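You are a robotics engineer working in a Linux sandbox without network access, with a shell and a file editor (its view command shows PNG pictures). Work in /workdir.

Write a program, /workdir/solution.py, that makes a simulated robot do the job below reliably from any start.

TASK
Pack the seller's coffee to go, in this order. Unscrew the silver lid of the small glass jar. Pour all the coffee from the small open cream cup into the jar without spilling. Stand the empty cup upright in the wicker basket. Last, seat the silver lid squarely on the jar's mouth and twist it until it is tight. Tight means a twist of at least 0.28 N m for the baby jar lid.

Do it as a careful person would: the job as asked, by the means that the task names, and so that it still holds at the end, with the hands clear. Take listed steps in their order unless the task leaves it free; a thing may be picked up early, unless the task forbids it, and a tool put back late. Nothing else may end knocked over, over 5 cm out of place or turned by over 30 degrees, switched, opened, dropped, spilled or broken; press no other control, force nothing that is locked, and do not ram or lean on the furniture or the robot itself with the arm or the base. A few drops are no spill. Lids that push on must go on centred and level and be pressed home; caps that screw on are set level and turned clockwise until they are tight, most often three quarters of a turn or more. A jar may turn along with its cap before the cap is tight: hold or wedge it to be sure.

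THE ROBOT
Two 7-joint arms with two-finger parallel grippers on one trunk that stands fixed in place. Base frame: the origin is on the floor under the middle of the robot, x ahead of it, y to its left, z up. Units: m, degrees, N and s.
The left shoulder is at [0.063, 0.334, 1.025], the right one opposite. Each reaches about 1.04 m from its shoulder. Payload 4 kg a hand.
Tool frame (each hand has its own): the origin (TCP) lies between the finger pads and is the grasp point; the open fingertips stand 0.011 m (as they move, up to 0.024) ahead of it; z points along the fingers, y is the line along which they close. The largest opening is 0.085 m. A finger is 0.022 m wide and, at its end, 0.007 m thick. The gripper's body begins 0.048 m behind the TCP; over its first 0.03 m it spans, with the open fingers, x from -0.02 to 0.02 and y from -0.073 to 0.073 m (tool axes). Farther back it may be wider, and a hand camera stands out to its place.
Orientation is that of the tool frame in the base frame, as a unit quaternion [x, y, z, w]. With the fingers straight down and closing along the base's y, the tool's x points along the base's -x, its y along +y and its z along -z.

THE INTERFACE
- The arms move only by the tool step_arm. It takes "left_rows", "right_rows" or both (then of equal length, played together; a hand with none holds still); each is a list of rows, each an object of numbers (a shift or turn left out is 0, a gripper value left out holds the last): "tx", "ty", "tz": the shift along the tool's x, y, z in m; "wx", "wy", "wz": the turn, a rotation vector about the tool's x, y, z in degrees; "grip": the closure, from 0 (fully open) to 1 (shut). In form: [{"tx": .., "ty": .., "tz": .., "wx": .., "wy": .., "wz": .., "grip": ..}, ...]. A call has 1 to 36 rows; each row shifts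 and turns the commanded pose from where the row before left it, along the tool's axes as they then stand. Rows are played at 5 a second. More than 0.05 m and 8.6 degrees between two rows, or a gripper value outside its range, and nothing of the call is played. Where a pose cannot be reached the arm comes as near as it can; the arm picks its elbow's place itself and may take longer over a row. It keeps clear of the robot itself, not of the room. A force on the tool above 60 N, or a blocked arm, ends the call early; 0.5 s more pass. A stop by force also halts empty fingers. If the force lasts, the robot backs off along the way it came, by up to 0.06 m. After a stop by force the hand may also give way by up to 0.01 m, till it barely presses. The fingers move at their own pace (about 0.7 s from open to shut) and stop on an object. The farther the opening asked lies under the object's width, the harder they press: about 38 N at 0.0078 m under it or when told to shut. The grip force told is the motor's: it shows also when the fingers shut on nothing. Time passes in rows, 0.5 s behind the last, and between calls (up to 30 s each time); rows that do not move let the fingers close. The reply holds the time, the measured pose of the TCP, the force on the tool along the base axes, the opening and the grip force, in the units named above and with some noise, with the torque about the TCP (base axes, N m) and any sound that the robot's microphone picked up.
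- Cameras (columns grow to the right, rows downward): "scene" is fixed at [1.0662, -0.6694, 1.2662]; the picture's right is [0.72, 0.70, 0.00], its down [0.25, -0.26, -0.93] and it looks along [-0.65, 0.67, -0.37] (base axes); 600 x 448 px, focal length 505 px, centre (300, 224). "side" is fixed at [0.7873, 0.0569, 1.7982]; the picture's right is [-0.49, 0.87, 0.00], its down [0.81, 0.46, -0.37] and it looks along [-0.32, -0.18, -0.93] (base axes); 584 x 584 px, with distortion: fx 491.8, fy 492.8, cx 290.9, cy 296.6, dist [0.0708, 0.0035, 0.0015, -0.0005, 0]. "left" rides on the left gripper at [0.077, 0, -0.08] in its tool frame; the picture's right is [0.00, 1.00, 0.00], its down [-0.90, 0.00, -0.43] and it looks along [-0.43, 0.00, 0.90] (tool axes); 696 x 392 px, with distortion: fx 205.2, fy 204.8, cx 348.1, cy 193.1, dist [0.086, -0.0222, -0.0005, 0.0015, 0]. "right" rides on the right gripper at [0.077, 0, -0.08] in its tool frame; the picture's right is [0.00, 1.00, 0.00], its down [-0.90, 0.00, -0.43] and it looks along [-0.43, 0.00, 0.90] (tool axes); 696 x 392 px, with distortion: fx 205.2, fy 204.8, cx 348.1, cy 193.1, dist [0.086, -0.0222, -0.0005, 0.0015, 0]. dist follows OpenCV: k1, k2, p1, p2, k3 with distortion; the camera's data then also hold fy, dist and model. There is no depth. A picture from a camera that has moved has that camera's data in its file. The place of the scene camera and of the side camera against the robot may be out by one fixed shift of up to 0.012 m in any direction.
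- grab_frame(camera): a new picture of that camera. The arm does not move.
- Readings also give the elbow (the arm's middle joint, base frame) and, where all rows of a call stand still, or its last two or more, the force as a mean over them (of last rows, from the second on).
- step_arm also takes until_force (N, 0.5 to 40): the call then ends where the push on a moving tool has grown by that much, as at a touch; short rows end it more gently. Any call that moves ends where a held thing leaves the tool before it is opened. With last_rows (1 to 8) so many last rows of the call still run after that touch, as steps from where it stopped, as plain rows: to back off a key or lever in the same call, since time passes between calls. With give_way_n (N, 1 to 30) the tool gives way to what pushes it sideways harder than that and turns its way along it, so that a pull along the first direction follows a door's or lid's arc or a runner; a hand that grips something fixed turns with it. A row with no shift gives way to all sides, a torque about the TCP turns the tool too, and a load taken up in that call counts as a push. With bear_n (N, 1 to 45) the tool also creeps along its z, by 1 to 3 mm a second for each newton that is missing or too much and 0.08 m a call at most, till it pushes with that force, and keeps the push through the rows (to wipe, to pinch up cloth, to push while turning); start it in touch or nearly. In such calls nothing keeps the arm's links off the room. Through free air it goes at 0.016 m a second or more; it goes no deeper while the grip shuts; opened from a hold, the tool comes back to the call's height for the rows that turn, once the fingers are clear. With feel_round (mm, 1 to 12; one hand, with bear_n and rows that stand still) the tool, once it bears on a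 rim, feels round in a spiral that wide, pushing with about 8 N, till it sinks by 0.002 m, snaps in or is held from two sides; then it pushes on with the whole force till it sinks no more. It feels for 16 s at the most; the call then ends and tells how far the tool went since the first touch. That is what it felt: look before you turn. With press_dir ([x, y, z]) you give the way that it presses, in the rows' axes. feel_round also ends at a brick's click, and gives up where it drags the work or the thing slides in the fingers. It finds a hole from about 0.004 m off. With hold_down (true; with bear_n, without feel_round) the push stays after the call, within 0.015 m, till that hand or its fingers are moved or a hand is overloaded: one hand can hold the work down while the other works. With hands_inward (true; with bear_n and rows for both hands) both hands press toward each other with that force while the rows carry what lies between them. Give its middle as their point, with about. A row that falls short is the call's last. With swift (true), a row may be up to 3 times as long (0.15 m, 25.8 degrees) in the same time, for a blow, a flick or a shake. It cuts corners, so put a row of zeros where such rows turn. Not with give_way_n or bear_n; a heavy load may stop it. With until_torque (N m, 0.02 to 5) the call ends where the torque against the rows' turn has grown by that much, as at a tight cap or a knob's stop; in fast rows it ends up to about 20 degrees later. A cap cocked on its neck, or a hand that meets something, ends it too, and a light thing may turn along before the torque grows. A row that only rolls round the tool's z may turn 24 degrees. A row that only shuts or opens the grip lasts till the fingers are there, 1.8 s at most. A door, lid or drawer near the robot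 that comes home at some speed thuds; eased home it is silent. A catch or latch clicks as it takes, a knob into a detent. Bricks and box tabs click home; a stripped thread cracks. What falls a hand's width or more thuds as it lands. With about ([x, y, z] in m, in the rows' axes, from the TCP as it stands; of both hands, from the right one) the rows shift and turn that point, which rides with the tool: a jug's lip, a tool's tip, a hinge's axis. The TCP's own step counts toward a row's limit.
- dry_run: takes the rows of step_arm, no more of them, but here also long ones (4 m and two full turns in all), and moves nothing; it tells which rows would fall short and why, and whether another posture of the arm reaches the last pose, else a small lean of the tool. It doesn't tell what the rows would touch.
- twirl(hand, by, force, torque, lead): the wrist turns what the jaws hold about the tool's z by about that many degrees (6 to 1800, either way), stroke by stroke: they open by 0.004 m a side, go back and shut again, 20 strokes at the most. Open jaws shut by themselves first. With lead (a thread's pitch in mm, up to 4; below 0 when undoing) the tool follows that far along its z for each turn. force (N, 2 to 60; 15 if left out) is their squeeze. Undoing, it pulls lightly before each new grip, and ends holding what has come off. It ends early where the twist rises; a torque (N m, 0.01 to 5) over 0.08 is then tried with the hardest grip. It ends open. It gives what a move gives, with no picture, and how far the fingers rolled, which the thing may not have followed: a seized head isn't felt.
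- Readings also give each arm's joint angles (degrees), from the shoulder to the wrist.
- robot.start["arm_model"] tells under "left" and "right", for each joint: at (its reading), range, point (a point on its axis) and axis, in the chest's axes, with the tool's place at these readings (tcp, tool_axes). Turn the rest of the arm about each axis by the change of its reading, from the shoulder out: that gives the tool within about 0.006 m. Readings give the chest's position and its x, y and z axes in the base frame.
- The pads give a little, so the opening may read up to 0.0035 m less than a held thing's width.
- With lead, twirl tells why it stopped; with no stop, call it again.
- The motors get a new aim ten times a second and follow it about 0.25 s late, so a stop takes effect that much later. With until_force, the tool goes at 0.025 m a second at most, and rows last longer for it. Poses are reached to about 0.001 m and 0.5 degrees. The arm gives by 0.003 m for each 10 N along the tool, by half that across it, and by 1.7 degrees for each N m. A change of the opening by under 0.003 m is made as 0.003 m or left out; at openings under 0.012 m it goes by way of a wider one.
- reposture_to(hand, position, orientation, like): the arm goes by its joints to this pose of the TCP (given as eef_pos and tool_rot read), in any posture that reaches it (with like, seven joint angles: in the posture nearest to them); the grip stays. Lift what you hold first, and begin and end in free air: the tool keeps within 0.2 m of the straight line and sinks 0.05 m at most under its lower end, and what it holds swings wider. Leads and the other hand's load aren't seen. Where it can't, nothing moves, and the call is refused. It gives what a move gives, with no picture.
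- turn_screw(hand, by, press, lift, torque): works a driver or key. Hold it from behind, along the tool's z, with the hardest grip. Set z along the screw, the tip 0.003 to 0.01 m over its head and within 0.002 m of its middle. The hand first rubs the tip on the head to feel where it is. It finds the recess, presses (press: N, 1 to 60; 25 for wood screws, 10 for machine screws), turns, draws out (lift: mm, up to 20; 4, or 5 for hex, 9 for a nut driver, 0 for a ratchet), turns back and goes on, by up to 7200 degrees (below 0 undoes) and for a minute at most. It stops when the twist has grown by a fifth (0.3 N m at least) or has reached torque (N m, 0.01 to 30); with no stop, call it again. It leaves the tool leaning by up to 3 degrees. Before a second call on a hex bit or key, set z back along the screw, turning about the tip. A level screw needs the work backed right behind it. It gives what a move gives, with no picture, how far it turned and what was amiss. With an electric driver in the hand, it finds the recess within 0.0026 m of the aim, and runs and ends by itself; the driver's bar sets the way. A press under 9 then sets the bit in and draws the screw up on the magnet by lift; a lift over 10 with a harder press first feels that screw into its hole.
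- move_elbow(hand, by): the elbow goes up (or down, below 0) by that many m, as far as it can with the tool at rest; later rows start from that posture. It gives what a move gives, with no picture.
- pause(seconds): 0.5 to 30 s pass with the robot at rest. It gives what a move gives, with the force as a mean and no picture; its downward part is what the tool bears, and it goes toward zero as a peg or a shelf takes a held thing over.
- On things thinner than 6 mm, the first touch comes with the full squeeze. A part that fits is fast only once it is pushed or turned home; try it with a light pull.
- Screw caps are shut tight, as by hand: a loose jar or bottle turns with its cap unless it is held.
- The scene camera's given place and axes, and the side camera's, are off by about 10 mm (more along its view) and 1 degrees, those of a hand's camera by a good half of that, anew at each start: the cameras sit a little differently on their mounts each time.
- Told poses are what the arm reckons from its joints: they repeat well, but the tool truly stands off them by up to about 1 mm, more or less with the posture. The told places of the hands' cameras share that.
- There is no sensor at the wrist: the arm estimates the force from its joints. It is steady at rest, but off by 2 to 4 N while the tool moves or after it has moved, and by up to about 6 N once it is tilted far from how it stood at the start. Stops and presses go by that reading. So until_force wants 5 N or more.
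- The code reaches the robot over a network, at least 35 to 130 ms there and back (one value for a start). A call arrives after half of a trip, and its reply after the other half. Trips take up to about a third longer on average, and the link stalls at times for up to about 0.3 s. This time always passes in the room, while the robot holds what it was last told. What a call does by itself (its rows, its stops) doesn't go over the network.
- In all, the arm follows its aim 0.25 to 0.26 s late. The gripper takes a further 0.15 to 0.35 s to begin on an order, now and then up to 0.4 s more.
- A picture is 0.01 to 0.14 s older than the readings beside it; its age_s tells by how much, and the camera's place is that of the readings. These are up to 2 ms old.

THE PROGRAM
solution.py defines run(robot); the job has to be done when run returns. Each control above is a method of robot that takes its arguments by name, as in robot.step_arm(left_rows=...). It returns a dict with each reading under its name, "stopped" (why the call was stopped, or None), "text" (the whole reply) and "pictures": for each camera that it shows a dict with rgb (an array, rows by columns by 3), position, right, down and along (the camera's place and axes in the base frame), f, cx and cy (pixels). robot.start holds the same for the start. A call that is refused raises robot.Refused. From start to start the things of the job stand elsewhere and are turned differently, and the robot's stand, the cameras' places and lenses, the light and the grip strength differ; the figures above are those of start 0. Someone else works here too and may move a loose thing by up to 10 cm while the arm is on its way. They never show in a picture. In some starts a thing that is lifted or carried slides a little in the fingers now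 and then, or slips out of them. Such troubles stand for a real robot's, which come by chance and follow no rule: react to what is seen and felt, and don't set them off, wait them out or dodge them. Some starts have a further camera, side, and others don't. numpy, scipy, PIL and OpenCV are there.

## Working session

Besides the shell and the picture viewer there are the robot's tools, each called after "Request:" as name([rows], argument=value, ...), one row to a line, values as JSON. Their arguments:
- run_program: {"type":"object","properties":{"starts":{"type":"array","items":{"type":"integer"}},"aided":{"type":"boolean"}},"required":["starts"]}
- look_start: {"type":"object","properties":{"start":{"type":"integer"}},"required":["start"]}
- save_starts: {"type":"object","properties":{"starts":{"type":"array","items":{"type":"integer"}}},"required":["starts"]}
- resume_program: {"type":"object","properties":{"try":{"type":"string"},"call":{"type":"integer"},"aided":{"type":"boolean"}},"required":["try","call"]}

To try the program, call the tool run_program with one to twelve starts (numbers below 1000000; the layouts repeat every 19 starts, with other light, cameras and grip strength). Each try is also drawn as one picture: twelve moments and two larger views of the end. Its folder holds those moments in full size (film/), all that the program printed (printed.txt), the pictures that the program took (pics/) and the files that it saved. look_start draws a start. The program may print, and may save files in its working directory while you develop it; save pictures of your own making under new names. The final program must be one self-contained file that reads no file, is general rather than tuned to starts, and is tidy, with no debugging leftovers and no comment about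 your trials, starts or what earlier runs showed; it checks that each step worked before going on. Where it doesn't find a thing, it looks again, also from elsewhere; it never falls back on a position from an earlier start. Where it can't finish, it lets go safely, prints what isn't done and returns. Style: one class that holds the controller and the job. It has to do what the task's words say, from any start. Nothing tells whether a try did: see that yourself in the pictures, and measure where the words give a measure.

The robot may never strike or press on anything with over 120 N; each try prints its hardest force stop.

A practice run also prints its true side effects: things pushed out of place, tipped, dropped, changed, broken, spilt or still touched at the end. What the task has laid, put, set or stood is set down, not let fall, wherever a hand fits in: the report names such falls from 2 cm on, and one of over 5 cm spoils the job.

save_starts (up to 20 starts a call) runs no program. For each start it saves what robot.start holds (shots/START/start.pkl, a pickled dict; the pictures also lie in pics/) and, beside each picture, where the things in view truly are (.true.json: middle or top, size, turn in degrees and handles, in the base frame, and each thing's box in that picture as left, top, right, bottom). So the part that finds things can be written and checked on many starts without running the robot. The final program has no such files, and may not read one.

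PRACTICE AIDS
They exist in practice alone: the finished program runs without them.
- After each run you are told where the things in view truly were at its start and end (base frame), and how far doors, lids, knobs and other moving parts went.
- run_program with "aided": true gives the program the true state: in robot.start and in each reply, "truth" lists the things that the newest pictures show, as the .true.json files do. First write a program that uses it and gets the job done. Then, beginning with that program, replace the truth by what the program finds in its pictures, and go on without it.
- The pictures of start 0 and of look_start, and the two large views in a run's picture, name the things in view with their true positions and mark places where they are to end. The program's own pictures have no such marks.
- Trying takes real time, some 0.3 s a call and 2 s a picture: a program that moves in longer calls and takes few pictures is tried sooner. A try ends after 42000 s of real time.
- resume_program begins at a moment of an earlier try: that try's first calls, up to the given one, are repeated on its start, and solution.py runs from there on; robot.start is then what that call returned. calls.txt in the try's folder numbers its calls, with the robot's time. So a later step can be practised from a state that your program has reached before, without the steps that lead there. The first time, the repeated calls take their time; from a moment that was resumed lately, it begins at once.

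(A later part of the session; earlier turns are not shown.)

```bash
cd /workdir && cat dev/main.py
```

```text
"""Packs the coffee to go: opens the jar, pours the cup into it, stands the cup in the basket, shuts the jar."""
import cv2
import numpy as np
from scipy.ndimage import map_coordinates
from scipy.optimize import least_squares
from scipy.spatial import cKDTree
from scipy.spatial.transform import Rotation

UP = np.array([0.0, 0.0, 1.0])

# The work place and its things (m).
TABLE = 0.800
SAFE_HEIGHT = TABLE + 0.15
BASKET_FLOOR = 0.007
MOUTH_HEIGHT = 0.062
SHAPES = {  # half length, half width, squareness of the outline, height
    'jar': (0.033, 0.033, 2, 0.065),
    'lid': (0.029, 0.029, 2, 0.015),
    'cup': (0.0315, 0.0275, 4.2, 0.052),
    'basket': (0.131, 0.1065, 2, 0.082),
}
LOOKS = {  # the outline that is looked for, and the mix of log red, green and blue that brings its edge out
    'lid': (SHAPES['lid'][:3], (-6, 0, 8)),
    'mouth': ((0.0243, 0.0243, 2), (-8, 0, 14)),
    'cup': (SHAPES['cup'][:3], (-3, 0, 6)),
    'basket': (SHAPES['basket'][:3], (0, 0, -3.5)),
}
GRIPS = {'jar': (52, 0.038), 'cup': (52, 0.029), 'lid': (90, 0.0215)}  # pitch of the tool, TCP over the foot
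HOLD_PITCH, HOLD_HEIGHT = 20, 0.026
STROKE = 80
THREAD_LEAD = 0.004

# The robot.
SHOULDERS = {'left': np.array([0.063, 0.334, 1.025]), 'right': np.array([0.063, -0.334, 1.025])}
UPPER_ARM, FOREARM, HAND_LENGTH = 0.4207, 0.3144, 0.3095
FULL_OPENING = 0.085
CAMERA_PLACE = np.array([0.077, 0.0, -0.08])
CAMERA_AXIS = np.array([-0.43, 0.0, 0.90])
LOOK_DOWN_PITCH = 64.5


class CoffeePacker:
    """The controller and the job. A pose is (position, rotation matrix), a place is [x, y, turn in degrees].

    The right hand carries things and its camera does the looking; the left hand holds the jar.
    A step that does not work out raises RuntimeError and is tried again from a safe state.
    """

    def __init__(self, robot):
        self.robot = robot
        self.reading = robot.start
        self.places = {}
        self.clutter = np.empty((0, 3))
        self.mount = np.zeros(6)
        self.jar_open = False
        self.cup_full = True
        self.held = None
        self.held_width = 0.0
        self.hold_azimuth = None

    # ------------------------------------------------------------------ geometry

    @staticmethod
    def turn(axis, degrees):
        return Rotation.from_rotvec(np.asarray(axis, float) * np.radians(degrees)).as_matrix()

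    @staticmethod
    def heading(azimuth):
        return np.array([np.cos(np.radians(azimuth)), np.sin(np.radians(azimuth)), 0.0])

    @staticmethod
    def azimuth(vector):
        return np.degrees(np.arctan2(vector[1], vector[0]))

    @staticmethod
    def wrap(degrees):
        return (degrees + 180) % 360 - 180

    @staticmethod
    def point(place, height):
        return np.array([place[0], place[1], TABLE + height])

    @staticmethod
    def raised(pose, by):
        return pose[0] + by * UP, pose[1]

    @staticmethod
    def at_height(pose, z):
        return np.array([pose[0][0], pose[0][1], z]), pose[1]

    def aim(self, azimuth, pitch):
        """The tool pointing along an azimuth and pitched down, with its camera on the upper side."""
        return self.turn(UP, azimuth) @ self.turn([0, 1, 0], 90 + pitch) @ self.turn(UP, 180)

    def radial(self, hand, place):
        return self.azimuth(np.asarray(place[:2]) - SHOULDERS[hand][:2])

    @staticmethod
    def outline(half_length, half_width, squareness, count):
        """Points of a superellipse about the origin, in the plane z = 0."""
        angle = np.linspace(0, 2 * np.pi, count, endpoint=False)
        cos, sin = np.cos(angle), np.sin(angle)
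        radius = (abs(cos / half_length) ** squareness + abs(sin / half_width) ** squareness) ** (-1 / squareness)
        return np.column_stack([radius * cos, radius * sin, np.zeros(count)])

    def surface(self, name, place):
        """Points on a thing that stands at a place."""
        half_length, half_width, squareness, height = SHAPES[name]
        ring = self.outline(half_length, half_width, squareness, int(half_length * 1300))
        levels = np.linspace(0, height, int(height / 0.006) + 2)
        layers = [ring + z * UP for z in levels]
        if name == 'basket':
            layers += [ring * (0.62 + 0.3 * z / height) + z * UP for z in levels]
        else:
            layers += [ring * scale + height * UP for scale in (0.2, 0.4, 0.6, 0.8)]
        return np.vstack(layers) @ self.turn(UP, place[2]).T + self.point(place, 0)

    def hand_points(self, opening):
        """Points on the gripper and its camera, in the tool frame."""
        def box(*sides):
            grid = [np.linspace(low, high, int((high - low) / 0.012) + 2) for low, high in sides]
            return np.stack(np.meshgrid(*grid), -1).reshape(-1, 3)

        pad = opening / 2
        finger = np.vstack([box((-0.011, 0.011), (pad, pad + 0.008), (-0.022, 0.018)),
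                            box((-0.014, 0.014), (pad, pad + 0.016), (-0.035, -0.02)),
                            box((-0.014, 0.014), (pad, pad + 0.03), (-0.08, -0.04))])
        body = [self.outline(0.047, 0.047, 2, 20) + z * UP for z in np.arange(-HAND_LENGTH, -0.055, 0.0125)]
        return np.vstack([finger, finger * [1, -1, 1], *body,
                          box((-0.02, 0.02), (-0.04, 0.04), (-0.06, -0.048)),
                          box((0.04, 0.1), (-0.016, 0.016), (-0.11, -0.07)),
                          box((0.04, 0.09), (-0.047, 0.047), (-0.175, -0.13))])

    def obstacles(self, without=(), places=None, extra=()):
        things = [self.surface(name, place) for name, place in (places or self.places).items() if name not in without]
        return cKDTree(np.vstack([self.clutter, *things, *extra]))

    @staticmethod
    def clearance(points, poses, obstacles):
        """The least gap, up to 0.03 m, between the obstacles and tool-frame points taken through some poses."""
        swept = np.vstack([points @ rotation.T + position for position, rotation in poses])
        return min(0.03, obstacles.query(swept, distance_upper_bound=0.03)[0].min())

    def posture(self, hand, pose, near=(0,) * 7):
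        """Elbow-up joint angles for a pose, the wrist being the one next to given angles, and the reach (m) to spare."""
        mirror = 1 if hand == 'left' else -1
        arm = pose[0] - HAND_LENGTH * pose[1][:, 2] - SHOULDERS[hand]
        span = np.linalg.norm(arm)
        at_shoulder = (UPPER_ARM ** 2 + span ** 2 - FOREARM ** 2) / (2 * UPPER_ARM * span)
        at_elbow = (span ** 2 - UPPER_ARM ** 2 - FOREARM ** 2) / (2 * UPPER_ARM * FOREARM)
        slope, inner, bend = np.degrees(np.arccos(np.clip([arm[2] / span, at_shoulder, at_elbow], -1, 1)))
        forearm = self.turn(UP, self.azimuth(arm)) @ self.turn([0, 1, 0], slope - inner + bend)
        wrist = forearm.T @ pose[1] @ self.turn(UP, 180)
        twist = near[4] + self.wrap(2 * (mirror * self.azimuth(wrist[:, 2]) - near[4])) / 2
        wrist = self.turn(UP, -mirror * twist) @ wrist
        nod = np.degrees(np.arctan2(wrist[0, 2], wrist[2, 2]))
        roll = near[6] + self.wrap(mirror * self.azimuth(wrist[1, 1::-1]) - near[6])
        joint_room = min(145 - bend, 115 - abs(nod), 172 - abs(twist), 172 - abs(roll))
        joints = np.array([-mirror * self.azimuth(arm), slope - inner, 0, bend, twist, nod, roll])
        return joints, min(UPPER_ARM + FOREARM - span, 0.002 * joint_room)

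    def spare_reach(self, hand, poses):
        return min(self.posture(hand, pose)[1] for pose in poses)

    # ------------------------------------------------------------------ motion

    def call(self, control, **arguments):
        try:
            self.reading = {**self.reading, **getattr(self.robot, control)(**arguments)}
        except self.robot.Refused as refusal:
            raise RuntimeError(f'{control} was refused: {refusal}') from refusal

    def pose(self, hand):
        return (np.array(self.reading[f'{hand}_eef_pos']),
                Rotation.from_quat(self.reading[f'{hand}_tool_rot']).as_matrix())

    def width(self, hand):
        return self.reading[f'{hand}_grip_width']

    def rows(self, start, way, shift, turn):
        """Rows that lead from a pose through the poses of a way in straight lines."""
        rows = []
        position, rotation = start
        for goal_position, goal_rotation in way:
            swing = Rotation.from_matrix(rotation.T @ goal_rotation).as_rotvec(degrees=True)
            count = int(max(np.linalg.norm(goal_position - position) / shift, np.linalg.norm(swing) / turn)) + 1
            for _ in range(count):
                step = np.r_[rotation.T @ (goal_position - position), swing] / count
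                rows.append(dict(zip(('tx', 'ty', 'tz', 'wx', 'wy', 'wz'), step.tolist())))
                rotation = rotation @ self.turn(swing / count, 1)
            position, rotation = goal_position, goal_rotation
        return rows

    def play(self, hand, rows, **options):
        """Plays rows and tells whether they were stopped."""
        for first in range(0, len(rows), 36):
            self.call('step_arm', **{f'{hand}_rows': rows[first:first + 36]}, **options)
            self.check_load()
            if self.reading['stopped']:
                return True
        return False

    def check_load(self):
        if self.held and self.width('right') < self.held_width - 0.012:
            lost, self.held = self.held, None
            raise RuntimeError(f'the {lost} slipped out of the fingers')

    def check_arrival(self, hand, pose):
        position, rotation = self.pose(hand)
        if np.linalg.norm(position - pose[0]) > 0.008 or Rotation.from_matrix(rotation.T @ pose[1]).magnitude() > 0.08:
            raise RuntimeError(f'the {hand} hand fell short of its goal')

    def push(self, hand, way, shift=0.04, turn=8, **options):
        """Follows a way and tells whether something stopped the hand."""
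        return self.play(hand, self.rows(self.pose(hand), way, shift, turn), **options)

    def move(self, hand, way, shift=0.04, turn=8, **options):
        """Follows a way that has to be free."""
        if self.push(hand, way, shift, turn, **options):
            raise RuntimeError(f'the {hand} hand was stopped: {self.reading["stopped"]}')
        self.check_arrival(hand, way[-1])

    def soft_way(self, pose, shift=0.02, turn=5):
        """A straight way of the right hand to a pose that starts and stops softly."""
        position, rotation = self.pose('right')
        swing = Rotation.from_matrix(rotation.T @ pose[1]).as_rotvec(degrees=True)
        count = int(1.5 * max(np.linalg.norm(pose[0] - position) / shift, np.linalg.norm(swing) / turn)) + 3
        shares = (1 - np.cos(np.linspace(0, np.pi, count + 1)[1:])) / 2
        return [(position + share * (pose[0] - position), rotation @ self.turn(swing, share)) for share in shares]

    def glide(self, pose, shift=0.02, turn=5):
        self.move('right', self.soft_way(pose, shift, turn))

    def rise(self, hand):
        if self.pose(hand)[0][2] < SAFE_HEIGHT - 0.005:
            self.push(hand, [self.at_height(self.pose(hand), SAFE_HEIGHT)], shift=0.025)

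    def travel(self, hand, pose):
        """Goes to a pose in free air, by the joints where the posture changes much."""
        self.rise(hand)
        joints = self.posture(hand, pose)[0]
        change = abs(joints - self.reading[f'{hand}_joint angles'])
        if self.hold_azimuth is None and change[[2, 4, 6]].max() > 60 or hand == 'left':
            self.call('reposture_to', hand=hand, position=pose[0].tolist(), like=joints.tolist(),
                      orientation=Rotation.from_matrix(pose[1]).as_quat().tolist())
            self.check_load()
            self.check_arrival(hand, pose)
        else:
            self.move(hand, [pose])

    def open(self, hand, opening=FULL_OPENING):
        if hand == 'right':
            self.held = None
        self.play(hand, [{'grip': float(np.clip(1 - opening / FULL_OPENING, 0, 1))}])

    def shut_on(self, hand, name, width):
        self.play(hand, [{'grip': 1.0}])
        if abs(self.width(hand) - width) > 0.005:
            self.open(hand)
            raise RuntimeError(f'the {hand} hand missed the {name}')

    def park_left(self):
        pose = np.array([0.36, 0.58, 1.15]), self.aim(20, 65)
        if np.linalg.norm(self.pose('left')[0] - pose[0]) > 0.02:
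            self.travel('left', pose)

    #VISION

    # ------------------------------------------------------------------ planning

    def grasps(self, name, place):
        """The ways to take a thing: (pose, width of the thing between the fingers)."""
        pitch, height = GRIPS[name]
        if name == 'cup':
            sides = [(place[2] + 90 * k, 2 * SHAPES[name][(k + 1) % 2]) for k in range(4)]
        else:
            sides = [(self.radial('right', place) + off, 2 * SHAPES[name][0]) for off in range(-100, 101, 20)]
        return [((self.point(place, height), self.aim(azimuth, pitch)), width) for azimuth, width in sides]

    @staticmethod
    def opening_for(width):
        return min(FULL_OPENING, width + 0.018)

    def rate_grasp(self, pose, width, obstacles):
        """The room round a grasp (m), less a little for a hand that is turned far from its arm."""
        way = [pose, self.raised(pose, 0.03), self.raised(pose, 0.06)]
        gap = self.clearance(self.hand_points(self.opening_for(width)), way, obstacles)
        reach = self.spare_reach('right', [pose, self.at_height(pose, SAFE_HEIGHT)])
        askew = self.wrap(self.azimuth(pose[1][:, 0]) - self.radial('right', pose[0]))
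        return min(gap, 2 * reach) - 0.008 * (askew / 90) ** 2

    def best_grasp(self, name, places, extra=()):
        obstacles = self.obstacles([name], places, extra)
        options = [(self.rate_grasp(pose, width, obstacles), pose, width)
                   for pose, width in self.grasps(name, places[name])]
        return max(options, key=lambda option: option[0])

    def holder_way(self, jar, azimuth):
        """The left hand's poses on its way to the jar: high up, in front of it, round it."""
        rotation = self.aim(azimuth, HOLD_PITCH)
        hold = self.point(jar, HOLD_HEIGHT) - 0.003 * self.heading(azimuth)
        front = hold - 0.075 * rotation[:, 2]
        inward = min(azimuth, -10)
        high = self.point(jar, 0.17) - 0.14 * self.heading(inward)
        return [(high, self.aim(inward, HOLD_PITCH)), (front, rotation), (hold, rotation)]

    def lid_pose(self, jar, azimuth):
        """The right hand on the lid of the shut jar."""
        return self.point(jar, SHAPES['jar'][3] - SHAPES['lid'][3] + GRIPS['lid'][1]), self.aim(azimuth, 90)

    def best_hold(self, places):
        """The azimuth from which both hands have most room at the jar, and that room."""
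        obstacles = self.obstacles(['jar'], places)
        holder, turner = self.hand_points(FULL_OPENING), self.hand_points(self.opening_for(2 * SHAPES['lid'][0]))
        options = []
        for azimuth in range(-80, 21, 10):
< truncated lines 318-328 >
...oom

    def free_spot(self, name, near, extra=()):
        """The nearest place on bare table where the right hand has room to put a thing and take it again."""
        obstacles = self.obstacles([name], extra=extra)
        steps = np.arange(-0.34, 0.35, 0.02)
        spots = np.stack(np.meshgrid(steps, steps), -1).reshape(-1, 2) + near[:2]
        for spot in spots[np.argsort(np.linalg.norm(spots - near[:2], axis=1))]:
            if self.on_table(spot, 0.06) and obstacles.query(self.point(spot, 0.02))[0] > 0.085:
                pose = self.point(spot, GRIPS[name][1]), self.aim(self.radial('right', spot), GRIPS[name][0])
                if self.rate_grasp(pose, 2 * SHAPES[name][0], obstacles) > 0.025:
                    return np.r_[spot, self.radial('right', spot)]
        raise RuntimeError(f'there is no free place for the {name}')

    def holder_points(self, azimuth):
        hand = self.hand_points(FULL_OPENING)
        return [hand @ rotation.T + position for position, rotation in self.holder_way(self.places['jar'], azimuth)[1:]]

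    # ------------------------------------------------------------------ handling

    def take(self, name, lift):
        """Picks a thing up with the right hand; looks at it all the way down and follows it if it was moved."""
        holder = [] if self.hold_azimuth is None else self.holder_points(self.hold_azimuth)
        for _ in range(4):
            room, pose, width = self.best_grasp(name, self.places, holder)
            if room < 0.002:
                raise RuntimeError(f'there is no room to take the {name}')
            self.travel('right', self.at_height(pose, SAFE_HEIGHT))
            self.open('right', self.opening_for(width))
            for height in (0.065, 0.035 if name == 'lid' else 0.045, 0.0):
                if not self.stays(name):
                    break
                pose = min((grasp for grasp, _ in self.grasps(name, self.places[name])),
                           key=lambda grasp: np.linalg.norm(grasp[1] - pose[1]))
                self.move('right', [self.raised(pose, height)], shift=0.01, until_force=10)
            else:
                break
        else:
            raise RuntimeError(f'the {name} keeps moving')
        self.shut_on('right', name, width)
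        self.held, self.held_width = name, self.width('right')
        self.glide(self.raised(self.pose('right'), lift), shift=0.012)

    def put(self, pose):
        """Lowers the held thing, which would stand at this pose of the hand, till it touches, and lets go."""
        self.glide(self.raised(pose, 0.012))
        if not self.push('right', [self.raised(pose, -0.012)], shift=0.002, until_force=6):
            self.move('right', [self.raised(pose, 0.03)], shift=0.01)
            raise RuntimeError(f'the {self.held} met nothing to stand on')
        self.open('right', self.opening_for(self.held_width) - 0.003)
        self.move('right', [self.raised(self.pose('right'), 0.05)], shift=0.012)
        self.rise('right')

    def standing_pose(self, place, floor=0.0):
        """The pose of the right hand at which the held thing stands upright at a place, the hand turned as told."""
        top, axes = self.in_hand()
        rotation = self.turn(UP, place[2] - self.azimuth(axes.T[:, 0])) @ axes.T
        return self.point(place, floor + SHAPES[self.held][3]) - rotation @ top, rotation

    def put_aside(self, extra=()):
        name = self.held
        spot = self.free_spot(name, self.pose('right')[0], extra)
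        pose = self.standing_pose(spot)
        self.glide(self.at_height(pose, max(self.pose('right')[0][2], pose[0][2] + 0.03)), shift=0.03, turn=7)
        self.places[name] = spot
        self.put(pose)
        self.find(name)

    def make_room(self, cup_to_take):
        """Shifts the jar a little if the hands could not work round it where it stands."""
        if self.room_at_jar(self.places, cup_to_take) > 0.014:
            return
        jar, best = self.places['jar'], (-1, None)
        obstacles = self.obstacles(['jar'])
        for distance in (0.04, 0.07, 0.1):
            for direction in range(0, 360, 30):
                place = jar + distance * self.heading(direction)
                if self.on_table(place, 0.05) and obstacles.query(self.point(place, 0.04))[0] > 0.055:
                    room = self.room_at_jar({**self.places, 'jar': place}, cup_to_take)
                    best = max(best, (room, place), key=lambda option: option[0])
            if best[0] > 0.014:
                break
        else:
            raise RuntimeError('there is no room to work at the jar')
        self.take('jar', 0.012)
        position, rotation = self.pose('right')
        self.places['jar'] = best[1]
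        self.put((np.r_[best[1][:2], position[2] - 0.012], rotation))
        self.find('jar')

    def hold_jar(self):
        """Closes the left hand round the jar while the right hand watches from above."""
        for _ in range(4):
            room, azimuth = self.best_hold(self.places)
            if room < 0.006:
                raise RuntimeError('there is no room to hold the jar')
            self.travel('right', self.at_height(self.lid_pose(self.places['jar'], azimuth), SAFE_HEIGHT))
            if self.stays('jar'):
                break
        else:
            raise RuntimeError('the jar keeps moving')
        self.travel('left', self.holder_way(self.places['jar'], azimuth)[0])
        self.hold_azimuth, self.held_at = azimuth, self.places['jar']
        self.open('left')
        for stage, options in ((1, {'shift': 0.025}), (2, {'shift': 0.01, 'until_force': 10})):
            if not self.stays('jar', search=False):
                raise RuntimeError('the jar was moved')
            self.move('left', [self.holder_way(self.places['jar'], azimuth)[stage]], **options)
        if not self.stays('jar', search=False):
            raise RuntimeError('the jar was moved')
        self.shut_on('left', 'jar', 2 * SHAPES['jar'][0])
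        if not self.stays('jar', search=False):
            raise RuntimeError('the jar is not in the left hand')

    def release_jar(self):
        if self.hold_azimuth is not None:
            self.open('left')
            high, front, _ = self.holder_way(self.held_at, self.hold_azimuth)
            if self.pose('left')[0][2] < high[0][2] - 0.02:
                self.push('left', [front, high], shift=0.02, turn=5)
            self.hold_azimuth = None
        self.park_left()

    def regrip_lid(self, pose):
        lid_width = 2 * SHAPES['lid'][0]
        self.open('right', lid_width + 0.014)
        self.move('right', [pose], shift=0.015)
        self.shut_on('right', 'lid', lid_width)

    def lid_lifts(self):
        """Pulls lightly on the lid; a lid that stays on is left as it was."""
        pose = self.pose('right')
        if not self.push('right', [self.raised(pose, 0.014)], shift=0.002, until_force=9):
            return True
        self.push('right', [pose], shift=0.002)
        return False

    # ------------------------------------------------------------------ the job

    def unscrew(self):
        self.make_room(cup_to_take=True)
        self.hold_jar()
        rise = THREAD_LEAD * STROKE / 360
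        for stroke in range(12):
            lifted = min(stroke * rise, 0.003)
            self.regrip_lid(self.raised(self.lid_pose(self.places['jar'], self.hold_azimuth - STROKE / 2), lifted))
            end = self.raised(self.lid_pose(self.places['jar'], self.hold_azimuth + STROKE / 2), lifted + rise)
            self.move('right', [end], turn=6)
            if stroke >= 3 and self.lid_lifts():
                break
        else:
            raise RuntimeError('the lid does not come off')
        self.jar_open = True
        self.held, self.held_width = 'lid', self.width('right')
        self.glide(self.at_height(self.lid_pose(self.places['jar'], self.hold_azimuth), SAFE_HEIGHT - 0.03))
        self.put_aside(self.holder_points(self.hold_azimuth))
        self.release_jar()

    def pouring_way(self, top, axes, side, azimuth, tilts):
        """Poses that tip the cup over a front corner, that lip staying over the jar's mouth."""
        front = axes.T @ [0, 0, 1]
        spout = self.heading(90 * np.round(self.azimuth(front) / 90) + 45 * side)
        rim = self.outline(*SHAPES['cup'][:3], 360)
        lip = top + axes @ rim[np.argmax(rim @ spout)]
        way = []
        for tilt in tilts:
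            tipped = self.turn(np.cross(UP, spout), tilt) @ axes.T
            swing = self.turn(UP, azimuth - self.azimuth(tipped[:, 2]))
            gap = np.interp(tilt, [0, 20, 30, 40, 50, 70], [0.064, 0.059, 0.052, 0.041, 0.031, 0.021])
            over = self.point(self.places['jar'], MOUTH_HEIGHT + gap) - 0.004 * swing @ spout
            way.append((over - swing @ tipped @ lip, swing @ tipped))
        return way

    def pour(self):
        self.take('cup', 0.085)
        top, axes = self.in_hand()
        side, azimuth = self.pour_choice(top, axes)
        start = self.pouring_way(top, axes, side, azimuth, [0])[0]
        self.glide(self.backed_off(start, 0.09))
        self.stays('jar', search=False)
        self.glide(self.backed_off(start, 0.05))
        self.stays('jar', search=False)
        top, axes = self.in_hand()
        self.glide(self.pouring_way(top, axes, side, azimuth, [0])[0])
        tilts = np.r_[1, 3, 6, np.arange(9, 112, 3.2)]
        self.move('right', self.pouring_way(top, axes, side, azimuth, tilts), turn=8.5)
        self.call('pause', seconds=2.5)
        self.move('right', self.pouring_way(top, axes, side, azimuth, np.arange(108, -1, -4)), turn=8.5)
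        self.in_hand()

    def pour_choice(self, top, axes):
        """The corner to pour over and the hand's azimuth that keep the wrist best within its range."""
        obstacles = self.obstacles(['cup', 'jar'])
        hand = self.hand_points(self.held_width)
        options = []
        for side in (-1, 1):
            for askew in (-50, -35, -20, 20, 35, 50):
                azimuth = self.radial('right', self.places['jar']) + askew
                pour = self.pouring_way(top, axes, side, azimuth, range(0, 113, 8))
                joints, room = self.reading['right_joint angles'], self.clearance(hand, pour[::2], obstacles)
                for pose in self.soft_way(self.backed_off(pour[0], 0.09)):
                    joints, spare = self.posture('right', pose, joints)
                    room = min(room, spare + 0.02)
                for pose in pour:
                    joints, spare = self.posture('right', pose, joints)
                    room = min(room, spare, 0.003 * abs(joints[5]))
                swing = self.wrap(azimuth - self.azimuth(self.pose('right')[1][:, 2]))
                options.append((room - 0.00005 * abs(swing), side, azimuth))
        print('pour', np.round(max(options), 3))
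        return max(options)[1:]

    def backed_off(self, pose, distance):
        return pose[0] - distance * (self.heading(self.azimuth(pose[1][:, 2])) - 0.2 * UP), pose[1]

    def stow_cup(self):
        self.rise('right')
        for _ in range(4):
            pose = self.basket_pose()
            self.travel('right', self.raised(pose, 0.13))
            if self.stays('basket'):
                break
        pose = self.basket_pose()
        self.glide(self.raised(pose, 0.06))
        self.stays('basket')
        self.put(pose)
        self.places['cup'] = self.places['basket']
        self.stays('cup')
        self.places.pop('cup')

    def basket_pose(self):
        basket = self.places['basket']
        obstacles = self.obstacles(['cup'])
        hand = self.hand_points(self.opening_for(self.held_width))
        middle, radial = self.standing_pose([*basket[:2], 0], BASKET_FLOOR), self.radial('right', basket)
        options = []
        for askew in range(-60, 61, 15):
            swing = self.turn(UP, radial + askew)
            for beyond in (0, 0.01, 0.02):
                centre = self.point(basket, 0)
                pose = centre + swing @ (middle[0] - centre + [beyond, 0, 0]), swing @ middle[1]
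                room = min(self.clearance(hand, [pose], obstacles), self.spare_reach('right', [self.raised(pose, 0.13)]))
                options.append((room - 0.3 * beyond - 0.003 * (askew / 60) ** 2, pose))
        room, pose = max(options, key=lambda option: option[0])
        if room < 0:
            raise RuntimeError('the cup cannot be put into the basket')
        return pose

    def shut_jar(self):
        self.find('lid')
        self.find('jar')
        self.make_room(cup_to_take=False)
        self.hold_jar()
        self.take('lid', 0.085)
        jar, azimuth = self.places['jar'], self.hold_azimuth
        foot = SHAPES['jar'][3] - SHAPES['lid'][3] + 0.003
        seat = self.standing_pose([*jar[:2], azimuth + STROKE / 2], foot)
        self.glide(self.at_height(seat, self.pose('right')[0][2]), shift=0.03, turn=7)
        seat = self.standing_pose([*jar[:2], azimuth + STROKE / 2], foot)
        self.glide(self.raised(seat, 0.016))
        self.push('right', [self.raised(seat, -0.006)], shift=0.001, until_force=6)
        if self.pose('right')[0][2] > seat[0][2] + 0.003:
            self.play('right', [{}] * 4, bear_n=10, feel_round=4)
        if self.pose('right')[0][2] > seat[0][2] + 0.003:
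            raise RuntimeError('the lid does not find its seat')
        self.held = None
        self.tighten()
        self.jar_open = False
        self.places.pop('lid')
        self.open('right', 0.072)
        self.rise('right')
        self.stays('jar')
        self.release_jar()

    def tighten(self):
        """Turns the seated lid in small steps till both wrists feel that it is tight; returns the turn it took."""
        step, twists = 8, []
        for _ in range(9):
            sunk = min(len(twists) * step / 360 * THREAD_LEAD, 0.003)
            self.regrip_lid(self.raised(self.lid_pose(self.places['jar'], self.hold_azimuth + STROKE / 2), 0.003 - sunk))
            left_at_rest = self.reading['left_ft_torque'][2]
            for _ in range(STROKE // step):
                sink = step / 360 * THREAD_LEAD if sunk < 0.003 else 0.0
                if self.play('right', [{'wz': step / 2, 'tz': sink / 2}] * 2 + [{}] * 2):
                    raise RuntimeError('the hand was stopped while it turned the lid')
                twists.append((self.reading['right_ft_torque'][2] - self.reading['left_ft_torque'][2] + left_at_rest) / 2)
                if len(twists) > 1 and min(twists[-2:]) > 0.5 or len(twists) > 4 and np.mean(twists[-5:]) > 0.38:
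                    print('twists', np.round(twists, 2).tolist()[-12:], len(twists) * step)
                    return len(twists) * step
        raise RuntimeError('the lid does not get tight')

    def work(self):
        self.park_left()
        self.survey()
        self.unscrew()
        self.pour()
        self.stow_cup()
        self.shut_jar()


def run(robot):
    CoffeePacker(robot).work()
```

```bash
cd /workdir && cat dev/vision_part.py dev/build.py dev/aid.py dev/data.py
```

```text
    # ------------------------------------------------------------------ seeing

    def snap(self):
        """A new picture from the right hand."""
        self.call('grab_frame', camera='right')
        return self.prepare(self.reading['pictures']['right'])

    @staticmethod
    def prepare(shot):
        picture = dict(shot)
        picture['log'] = np.log(cv2.GaussianBlur(shot['rgb'].astype(np.float32), (0, 0), 0.7) + 12)
        picture['shades'] = {look: picture['log'] @ np.float32(mix) for look, (_, mix) in LOOKS.items()}
        picture['axes'] = np.column_stack([shot['right'], shot['down'], shot['along']])
        return picture

    def pixels(self, picture, points, mount=None):
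        """Where points fall in a picture (NaN far outside it), the error of the camera's mount taken out."""
        mount = self.mount if mount is None else mount
        seen = ((points - picture['position']) @ picture['axes'] - mount[:3]) @ self.turn(mount[3:], 1)
        depth = np.maximum(seen[..., 2], 1e-6)
        x, y = seen[..., 0] / depth, seen[..., 1] / depth
        square = x * x + y * y
        square = np.where(square < 3.6, square, np.nan)
        k1, k2, p1, p2, k3 = picture['dist']
        gain = 1 + square * (k1 + square * (k2 + square * k3))
        return np.stack([picture['cx'] + picture['f'] * (x * gain + 2 * p1 * x * y + p2 * (square + 2 * x * x)),
                         picture['cy'] + picture['fy'] * (y * gain + 2 * p2 * x * y + p1 * (square + 2 * y * y))], -1)

    def sample(self, picture, layer, points):
        where = np.nan_to_num(self.pixels(picture, points), nan=-9)
        return map_coordinates(layer, [where[..., 1], where[..., 0]], order=1, cval=np.nan)

    def rim(self, look, count):
        """Points of an outline that is looked for, and their outward normals."""
        points = self.outline(*LOOKS[look][0], count)
        normals = np.cross(np.roll(points, -1, 0) - np.roll(points, 1, 0), UP)
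        return points, normals / np.linalg.norm(normals, axis=1, keepdims=True)

    def contrast(self, picture, look, points, normals, gap):
        """How much the picture shows the edge of a look at these points; 1 is a clear edge."""
        shade = picture['shades'][look]
        if look == 'mouth':
            gap = max(gap, 0.0028)
        inside, outside = (self.sample(picture, shade, points + side * gap * normals) for side in (-1, 1))
        if look == 'mouth':
            middle = self.sample(picture, shade, points)
            return np.nan_to_num(middle - 0.7 * np.maximum(inside, outside) - 0.3 * np.minimum(inside, outside))
        return np.nan_to_num(inside - outside)

    def match(self, picture, look, centres, rotation, gap):
        """The share of an outline that the picture shows, for each of many centres."""
        points, normals = (part @ rotation.T for part in self.rim(look, 40))
        contrast = self.contrast(picture, look, centres[:, None] + points, normals, gap)
        return np.clip(contrast, -0.3, 1).mean(axis=1)

    def edges(self, picture, look, centre, rotation, reach=3.0):
        """Finds the outline within some pixels of where it is thought to be.

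        Returns a function that tells, for a pose of the outline and a mount, how many pixels each edge point is off.
        """
        rim, rim_normals = self.rim(look, 120)
        points, normals = centre + rim @ rotation.T, rim_normals @ rotation.T
        pixel = np.linalg.norm(centre - picture['position']) / picture['f']
        offsets = np.linspace(-reach, reach, 25)
        trials = points[:, None] + normals[:, None] * offsets[:, None] * pixel
        contrast = self.contrast(picture, look, trials, normals[:, None], 1.1 * pixel)
        best = np.argmax(contrast * np.exp(-(offsets / (1.5 * reach)) ** 2), axis=1)
        weight = np.clip(contrast[np.arange(len(rim)), best], 0, 1) * (abs(offsets[best]) < reach)
        found = self.pixels(picture, trials[np.arange(len(rim)), best])
        across = self.pixels(picture, points + np.cross(normals, rotation[:, 2]) * pixel) - self.pixels(picture, points)
        across = across[:, ::-1] * [-1, 1] / np.linalg.norm(across, axis=1, keepdims=True)

        def misfit(centre, rotation, mount=None, swell=0.0):
            off = ((self.pixels(picture, centre + rim @ rotation.T, mount) - found) * across).sum(axis=1)
            return np.nan_to_num(weight * (off + swell))
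        return misfit

    def fit_pose(self, picture, look, centre, rotation, freedom):
        """Moves an outline onto its edges; freedom says how far (m, degrees) it may be off along and about its axes."""
        def moved(change):
            return centre + rotation @ (change[:3] * freedom[:3]), rotation @ self.turn(change[3:6] * freedom[3:], 1)

        for reach in (4.0, 2.0):
            misfit = self.edges(picture, look, centre, rotation, reach)
            fit = least_squares(lambda change: np.r_[misfit(*moved(change), swell=0.3 * change[6]), 0.4 * change],
                                np.zeros(7), loss='cauchy', f_scale=0.5, diff_step=None)
            centre, rotation = moved(fit.x)
        return centre, rotation

    def inside_fits(self, picture, look, centres):
        """Whether the colour in the middle of each trial place suits the thing."""
        pixel_wood = np.median(picture['log'][:180:4, ::4].reshape(-1, 3), axis=0)
        spots = centres[:, None] + np.vstack([np.zeros(3), self.outline(0.012, 0.012, 2, 4)])
        red, green, blue = (self.sample(picture, picture['log'][..., k], spots) - pixel_wood[k] for k in range(3))
        if look == 'lid':
            return ((blue - red > 0.05) & (blue > -0.5) & (abs(2 * green - red - blue) < 0.4)).all(axis=1)
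        if look == 'cup' and self.cup_full:
            return (red < -0.6).any(axis=1)
        if look == 'basket':
            return ~(blue > -0.15).any(axis=1)
        return np.ones(len(centres), bool)

    def search(self, picture, look, height, place, span, turns=None):
        """The best match of a level outline at a height within a span round a place: (score, place)."""
        step = 0.008 if look == 'basket' else 0.0015 if look == 'mouth' or span < 0.03 else 0.0025
        steps = np.arange(-int(span / step), int(span / step) + 1) * step
        centres = self.point(place, height) + np.stack(np.meshgrid(steps, steps, [0]), -1).reshape(-1, 3)
        centres = centres[self.inside_fits(picture, look, centres)]
        if len(centres) == 0:
            return 0.0, place
        if turns is None:
            turns = [0] if look in ('lid', 'mouth') else np.arange(0, 180, 7.5)
        gap = max(0.8 * step, 1.4 * (picture['position'][2] - TABLE - height) / picture['f'])
        scores = np.array([self.match(picture, look, centres, self.turn(UP, turn), gap) for turn in turns])
        turn, centre = np.unravel_index(scores.argmax(), scores.shape)
        freedom = np.array([0.01, 0.01, 0, 0, 0, 0 if look in ('lid', 'mouth') else 10])
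        centre, rotation = self.fit_pose(picture, look, centres[centre], self.turn(UP, turns[turn]), freedom)
        return scores.max(), np.r_[centre[:2], self.azimuth(rotation[:, 0])]

    def calibrate(self, sightings):
        """Finds the error of the camera's mount from pictures of the shut jar's lid, taken from several sides."""
        height, level = SHAPES['jar'][3], np.eye(3)
        misfits = [self.edges(picture, 'lid', self.point(place, height), level) for picture, place in sightings]
        spread = np.array([0.005] * 3 + [0.5] * 3)
        guess = self.point(sightings[-1][1], height)

        def errors(x):
            centre = guess + 0.005 * np.r_[x[6:8], 0]
            return np.concatenate([misfit(centre, level, x[:6] * spread, x[8] * 0.3) for misfit in misfits]
                                  + [1.5 * x[:6], [1.5 * x[8]]])

        fit = least_squares(errors, np.zeros(9))
        fit = least_squares(errors, fit.x, loss='soft_l1', f_scale=0.7)
        return fit.x[:6] * spread, np.r_[guess[:2] + 0.005 * fit.x[6:8], 0], max(
            np.median(abs(part)) for part in np.split(fit.fun[:-7], len(misfits)))

    def measure_held(self, picture, name, top, axes):
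        """The held thing's top and axes in the tool frame, looked for round their last values, and the match."""
        position, rotation = self.pose('right')
        steps = np.arange(-0.012, 0.0121, 0.0015)
        slides = np.stack(np.meshgrid(steps, [-0.0015, 0, 0.0015], steps), -1).reshape(-1, 3)
        centres = position + (top + slides) @ rotation.T
        trials = [rotation @ self.turn([0, 1, 0], tilt) @ axes for tilt in (0, -5, 5, -10, 10, -15, 15, -20, 20)]
        scores = np.array([self.match(picture, name, centres, trial, 0.0011) for trial in trials])
        scores -= np.linalg.norm(slides, axis=1) + 0.002 * np.arange(len(trials))[:, None]
        tilt, slide = np.unravel_index(scores.argmax(), scores.shape)
        freedom = np.array([0.005, 0.005, 0.005, 5, 5, 3 if name == 'cup' else 0])
        centre, turned = self.fit_pose(picture, name, centres[slide], trials[tilt], freedom)
        return rotation.T @ (centre - position), rotation.T @ turned, scores.max()
import sys
s=open('/workdir/dev/main.py').read().replace('    #VISION\n',open('/workdir/dev/vision_part.py').read())
if len(sys.argv)>1 and __name__=='__main__': open('/workdir/solution.py','w').write(s+''.join(open('/workdir/dev/%s.py'%a).read() for a in sys.argv[1:] if a!='final'))

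import pickle, traceback
NAMES = {'jar': 'baby jar', 'lid': 'baby jar lid', 'cup': 'snack cup', 'basket': 'wicker basket'}
class Aid(CoffeePacker):
    def __init__(s, robot):
        super().__init__(robot); s.truth = {}; s.shots = []; s.n = 0; s.tilts = []; s.logf = open('log.txt', 'w'); s.note()
    def log(s, *a, show=False):
        print(*a, file=s.logf, flush=True)
        if show: print(*a)
    def note(s):
        for t in (s.reading.get('truth') or []):
            if isinstance(t, dict) and 'centre' in t and t['name'] in NAMES.values():
                o = s.truth.get(t['name']); s.truth[t['name']] = t
                if o and np.linalg.norm(np.subtract(o['centre'], t['centre'])) > 0.002: s.log('      moved', t['name'], o['centre'], '->', t['centre'], t['yaw'], t['tilt'])
    def call(s, control, **a):
        super().call(control, **a); s.n += 1; r = s.reading
        h = 'left' if 'left_rows' in a or a.get('hand') == 'left' else 'right'
        who = '>'.join(f.name for f in traceback.extract_stack()[-7:-1] if f.name not in ('run', 'work', 'call', 'play', 'push', '<module>', 'main', '_run_code', '_run_module_as_main', 'move'))
        ex = ' / '.join(l for l in r['text'].split('\n') if l and not l.startswith(('left_', 'right_', 'chest', 't:', 'left joints', 'right joints')))
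        if control != 'grab_frame':
            s.log(s.n, '%.1f' % r['t'], who, h[0], r[h + '_eef_pos'], 'q', np.round(r[h + '_joint angles']).astype(int).tolist(), 'F', r[h + '_contact_force'], 'Tz', r['right_ft_torque'][2], r['left_ft_torque'][2], 'w', r[h + '_grip_width'], r[h + '_finger_force'], ex[:200])
        if ex and 'stopped in row' not in ex and control != 'grab_frame': print(s.n, who, ex[:200])
        s.note()
    def shot(s, tag):
        s.call('grab_frame', camera='right'); r = s.reading
        pic = dict(r['pictures']['right'])
        s.shots.append(dict(tag=tag, n=s.n, pic=pic, truth=dict(s.truth), held=s.held, open=s.jar_open, hold=s.hold_azimuth, state={k: v for k, v in r.items() if k not in ('pictures', 'text', 'truth')}))
    def true(s, name):
        t = s.truth[NAMES[name]]
        return np.array([*t['centre'][:2], t['yaw'] if name in ('cup', 'basket') else 0])
    def survey(s):
        for k, (c, az) in enumerate((((0.50, -0.36, 1.22), 0), ((0.60, -0.14, 1.22), 0), ((0.54, 0.14, 1.22), 20))):
            R = s.aim(az, 64.5); s.travel('right', (np.array(c) - R @ CAMERA_PLACE, R)); s.shot('s%d' % k)
        for n in ('jar', 'cup', 'basket'): s.places[n] = s.true(n)
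        j = s.places['jar']; s.x0 = j[0]
        s.clutter = np.array([[j[0] + 0.13, y, z] for y in np.arange(-.7, .1, .01) for z in np.arange(.8, .881, .01)])
        for k, (off, pitch, h) in enumerate(((60, 70, 0.2), (-60, 70, 0.2), (0, 64.5, 0.19))):
            R = s.aim(s.radial('right', j) + off, pitch)
            s.travel('right', (s.point(j, 0.065) - h * R @ CAMERA_AXIS - R @ CAMERA_PLACE, R)); s.shot('j%d' % k)
    def on_table(s, p, m): return s.x0 - 0.18 + m < p[0] < s.x0 + 0.13 - m and -0.75 < p[1] < 0.6
    def stays(s, name, search=True):
        s.shot(name); old = s.places[name]; s.places[name] = s.true(name)
        d = np.linalg.norm(old[:2] - s.places[name][:2])
        if d > 0.03: s.log('MOVED', name, old, s.places[name], 'call', s.n, 'tcp', s.pose('right')[0], show=True)
        return d < 0.008
    def find(s, name):
        R = s.aim(s.radial('right', s.places[name]), 64.5)
        if s.hold_azimuth is None: s.travel('right', (s.point(s.places[name], 0.27) - R @ CAMERA_PLACE, R))
        s.stays(name)
    def in_hand(s):
        s.shot('hand'); t = s.truth[NAMES[s.held]]; p, R = s.pose('right')
        C = s.turn(UP, t['yaw'] if s.held == 'cup' else 0)
        top = R.T @ (np.array(t['centre']) + UP * SHAPES[s.held][3] / 2 - p)
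        s.log('   in hand', s.held, np.round(top * 1e3, 1), 'tilt', t['tilt']); s.tilts.append(t['tilt'])
        return top, R.T @ C
def run(robot):
    a = Aid(robot)
    try: a.work(); print('DONE t=%.0f' % a.reading['t'], a.n)
    except RuntimeError as e: print('FAIL', a.n, e); a.shot('fail')
    finally: print('tilts', a.tilts); pickle.dump(a.shots, open('shots.pkl', 'wb'))
import pickle,glob,numpy as np,cv2,sys
sys.path.insert(0,'/workdir'); sys.path.insert(0,'/workdir/dev')
from mont import mont
from vis import project,plan
N={'jar': 'baby jar', 'lid': 'baby jar lid', 'cup': 'snack cup', 'basket': 'wicker basket'}
def runs(pat='01[2-9]'): return {f.split('/')[1]:pickle.load(open(f,'rb')) for f in sorted(glob.glob(f'runs/{pat}*/shots.pkl'))}
```

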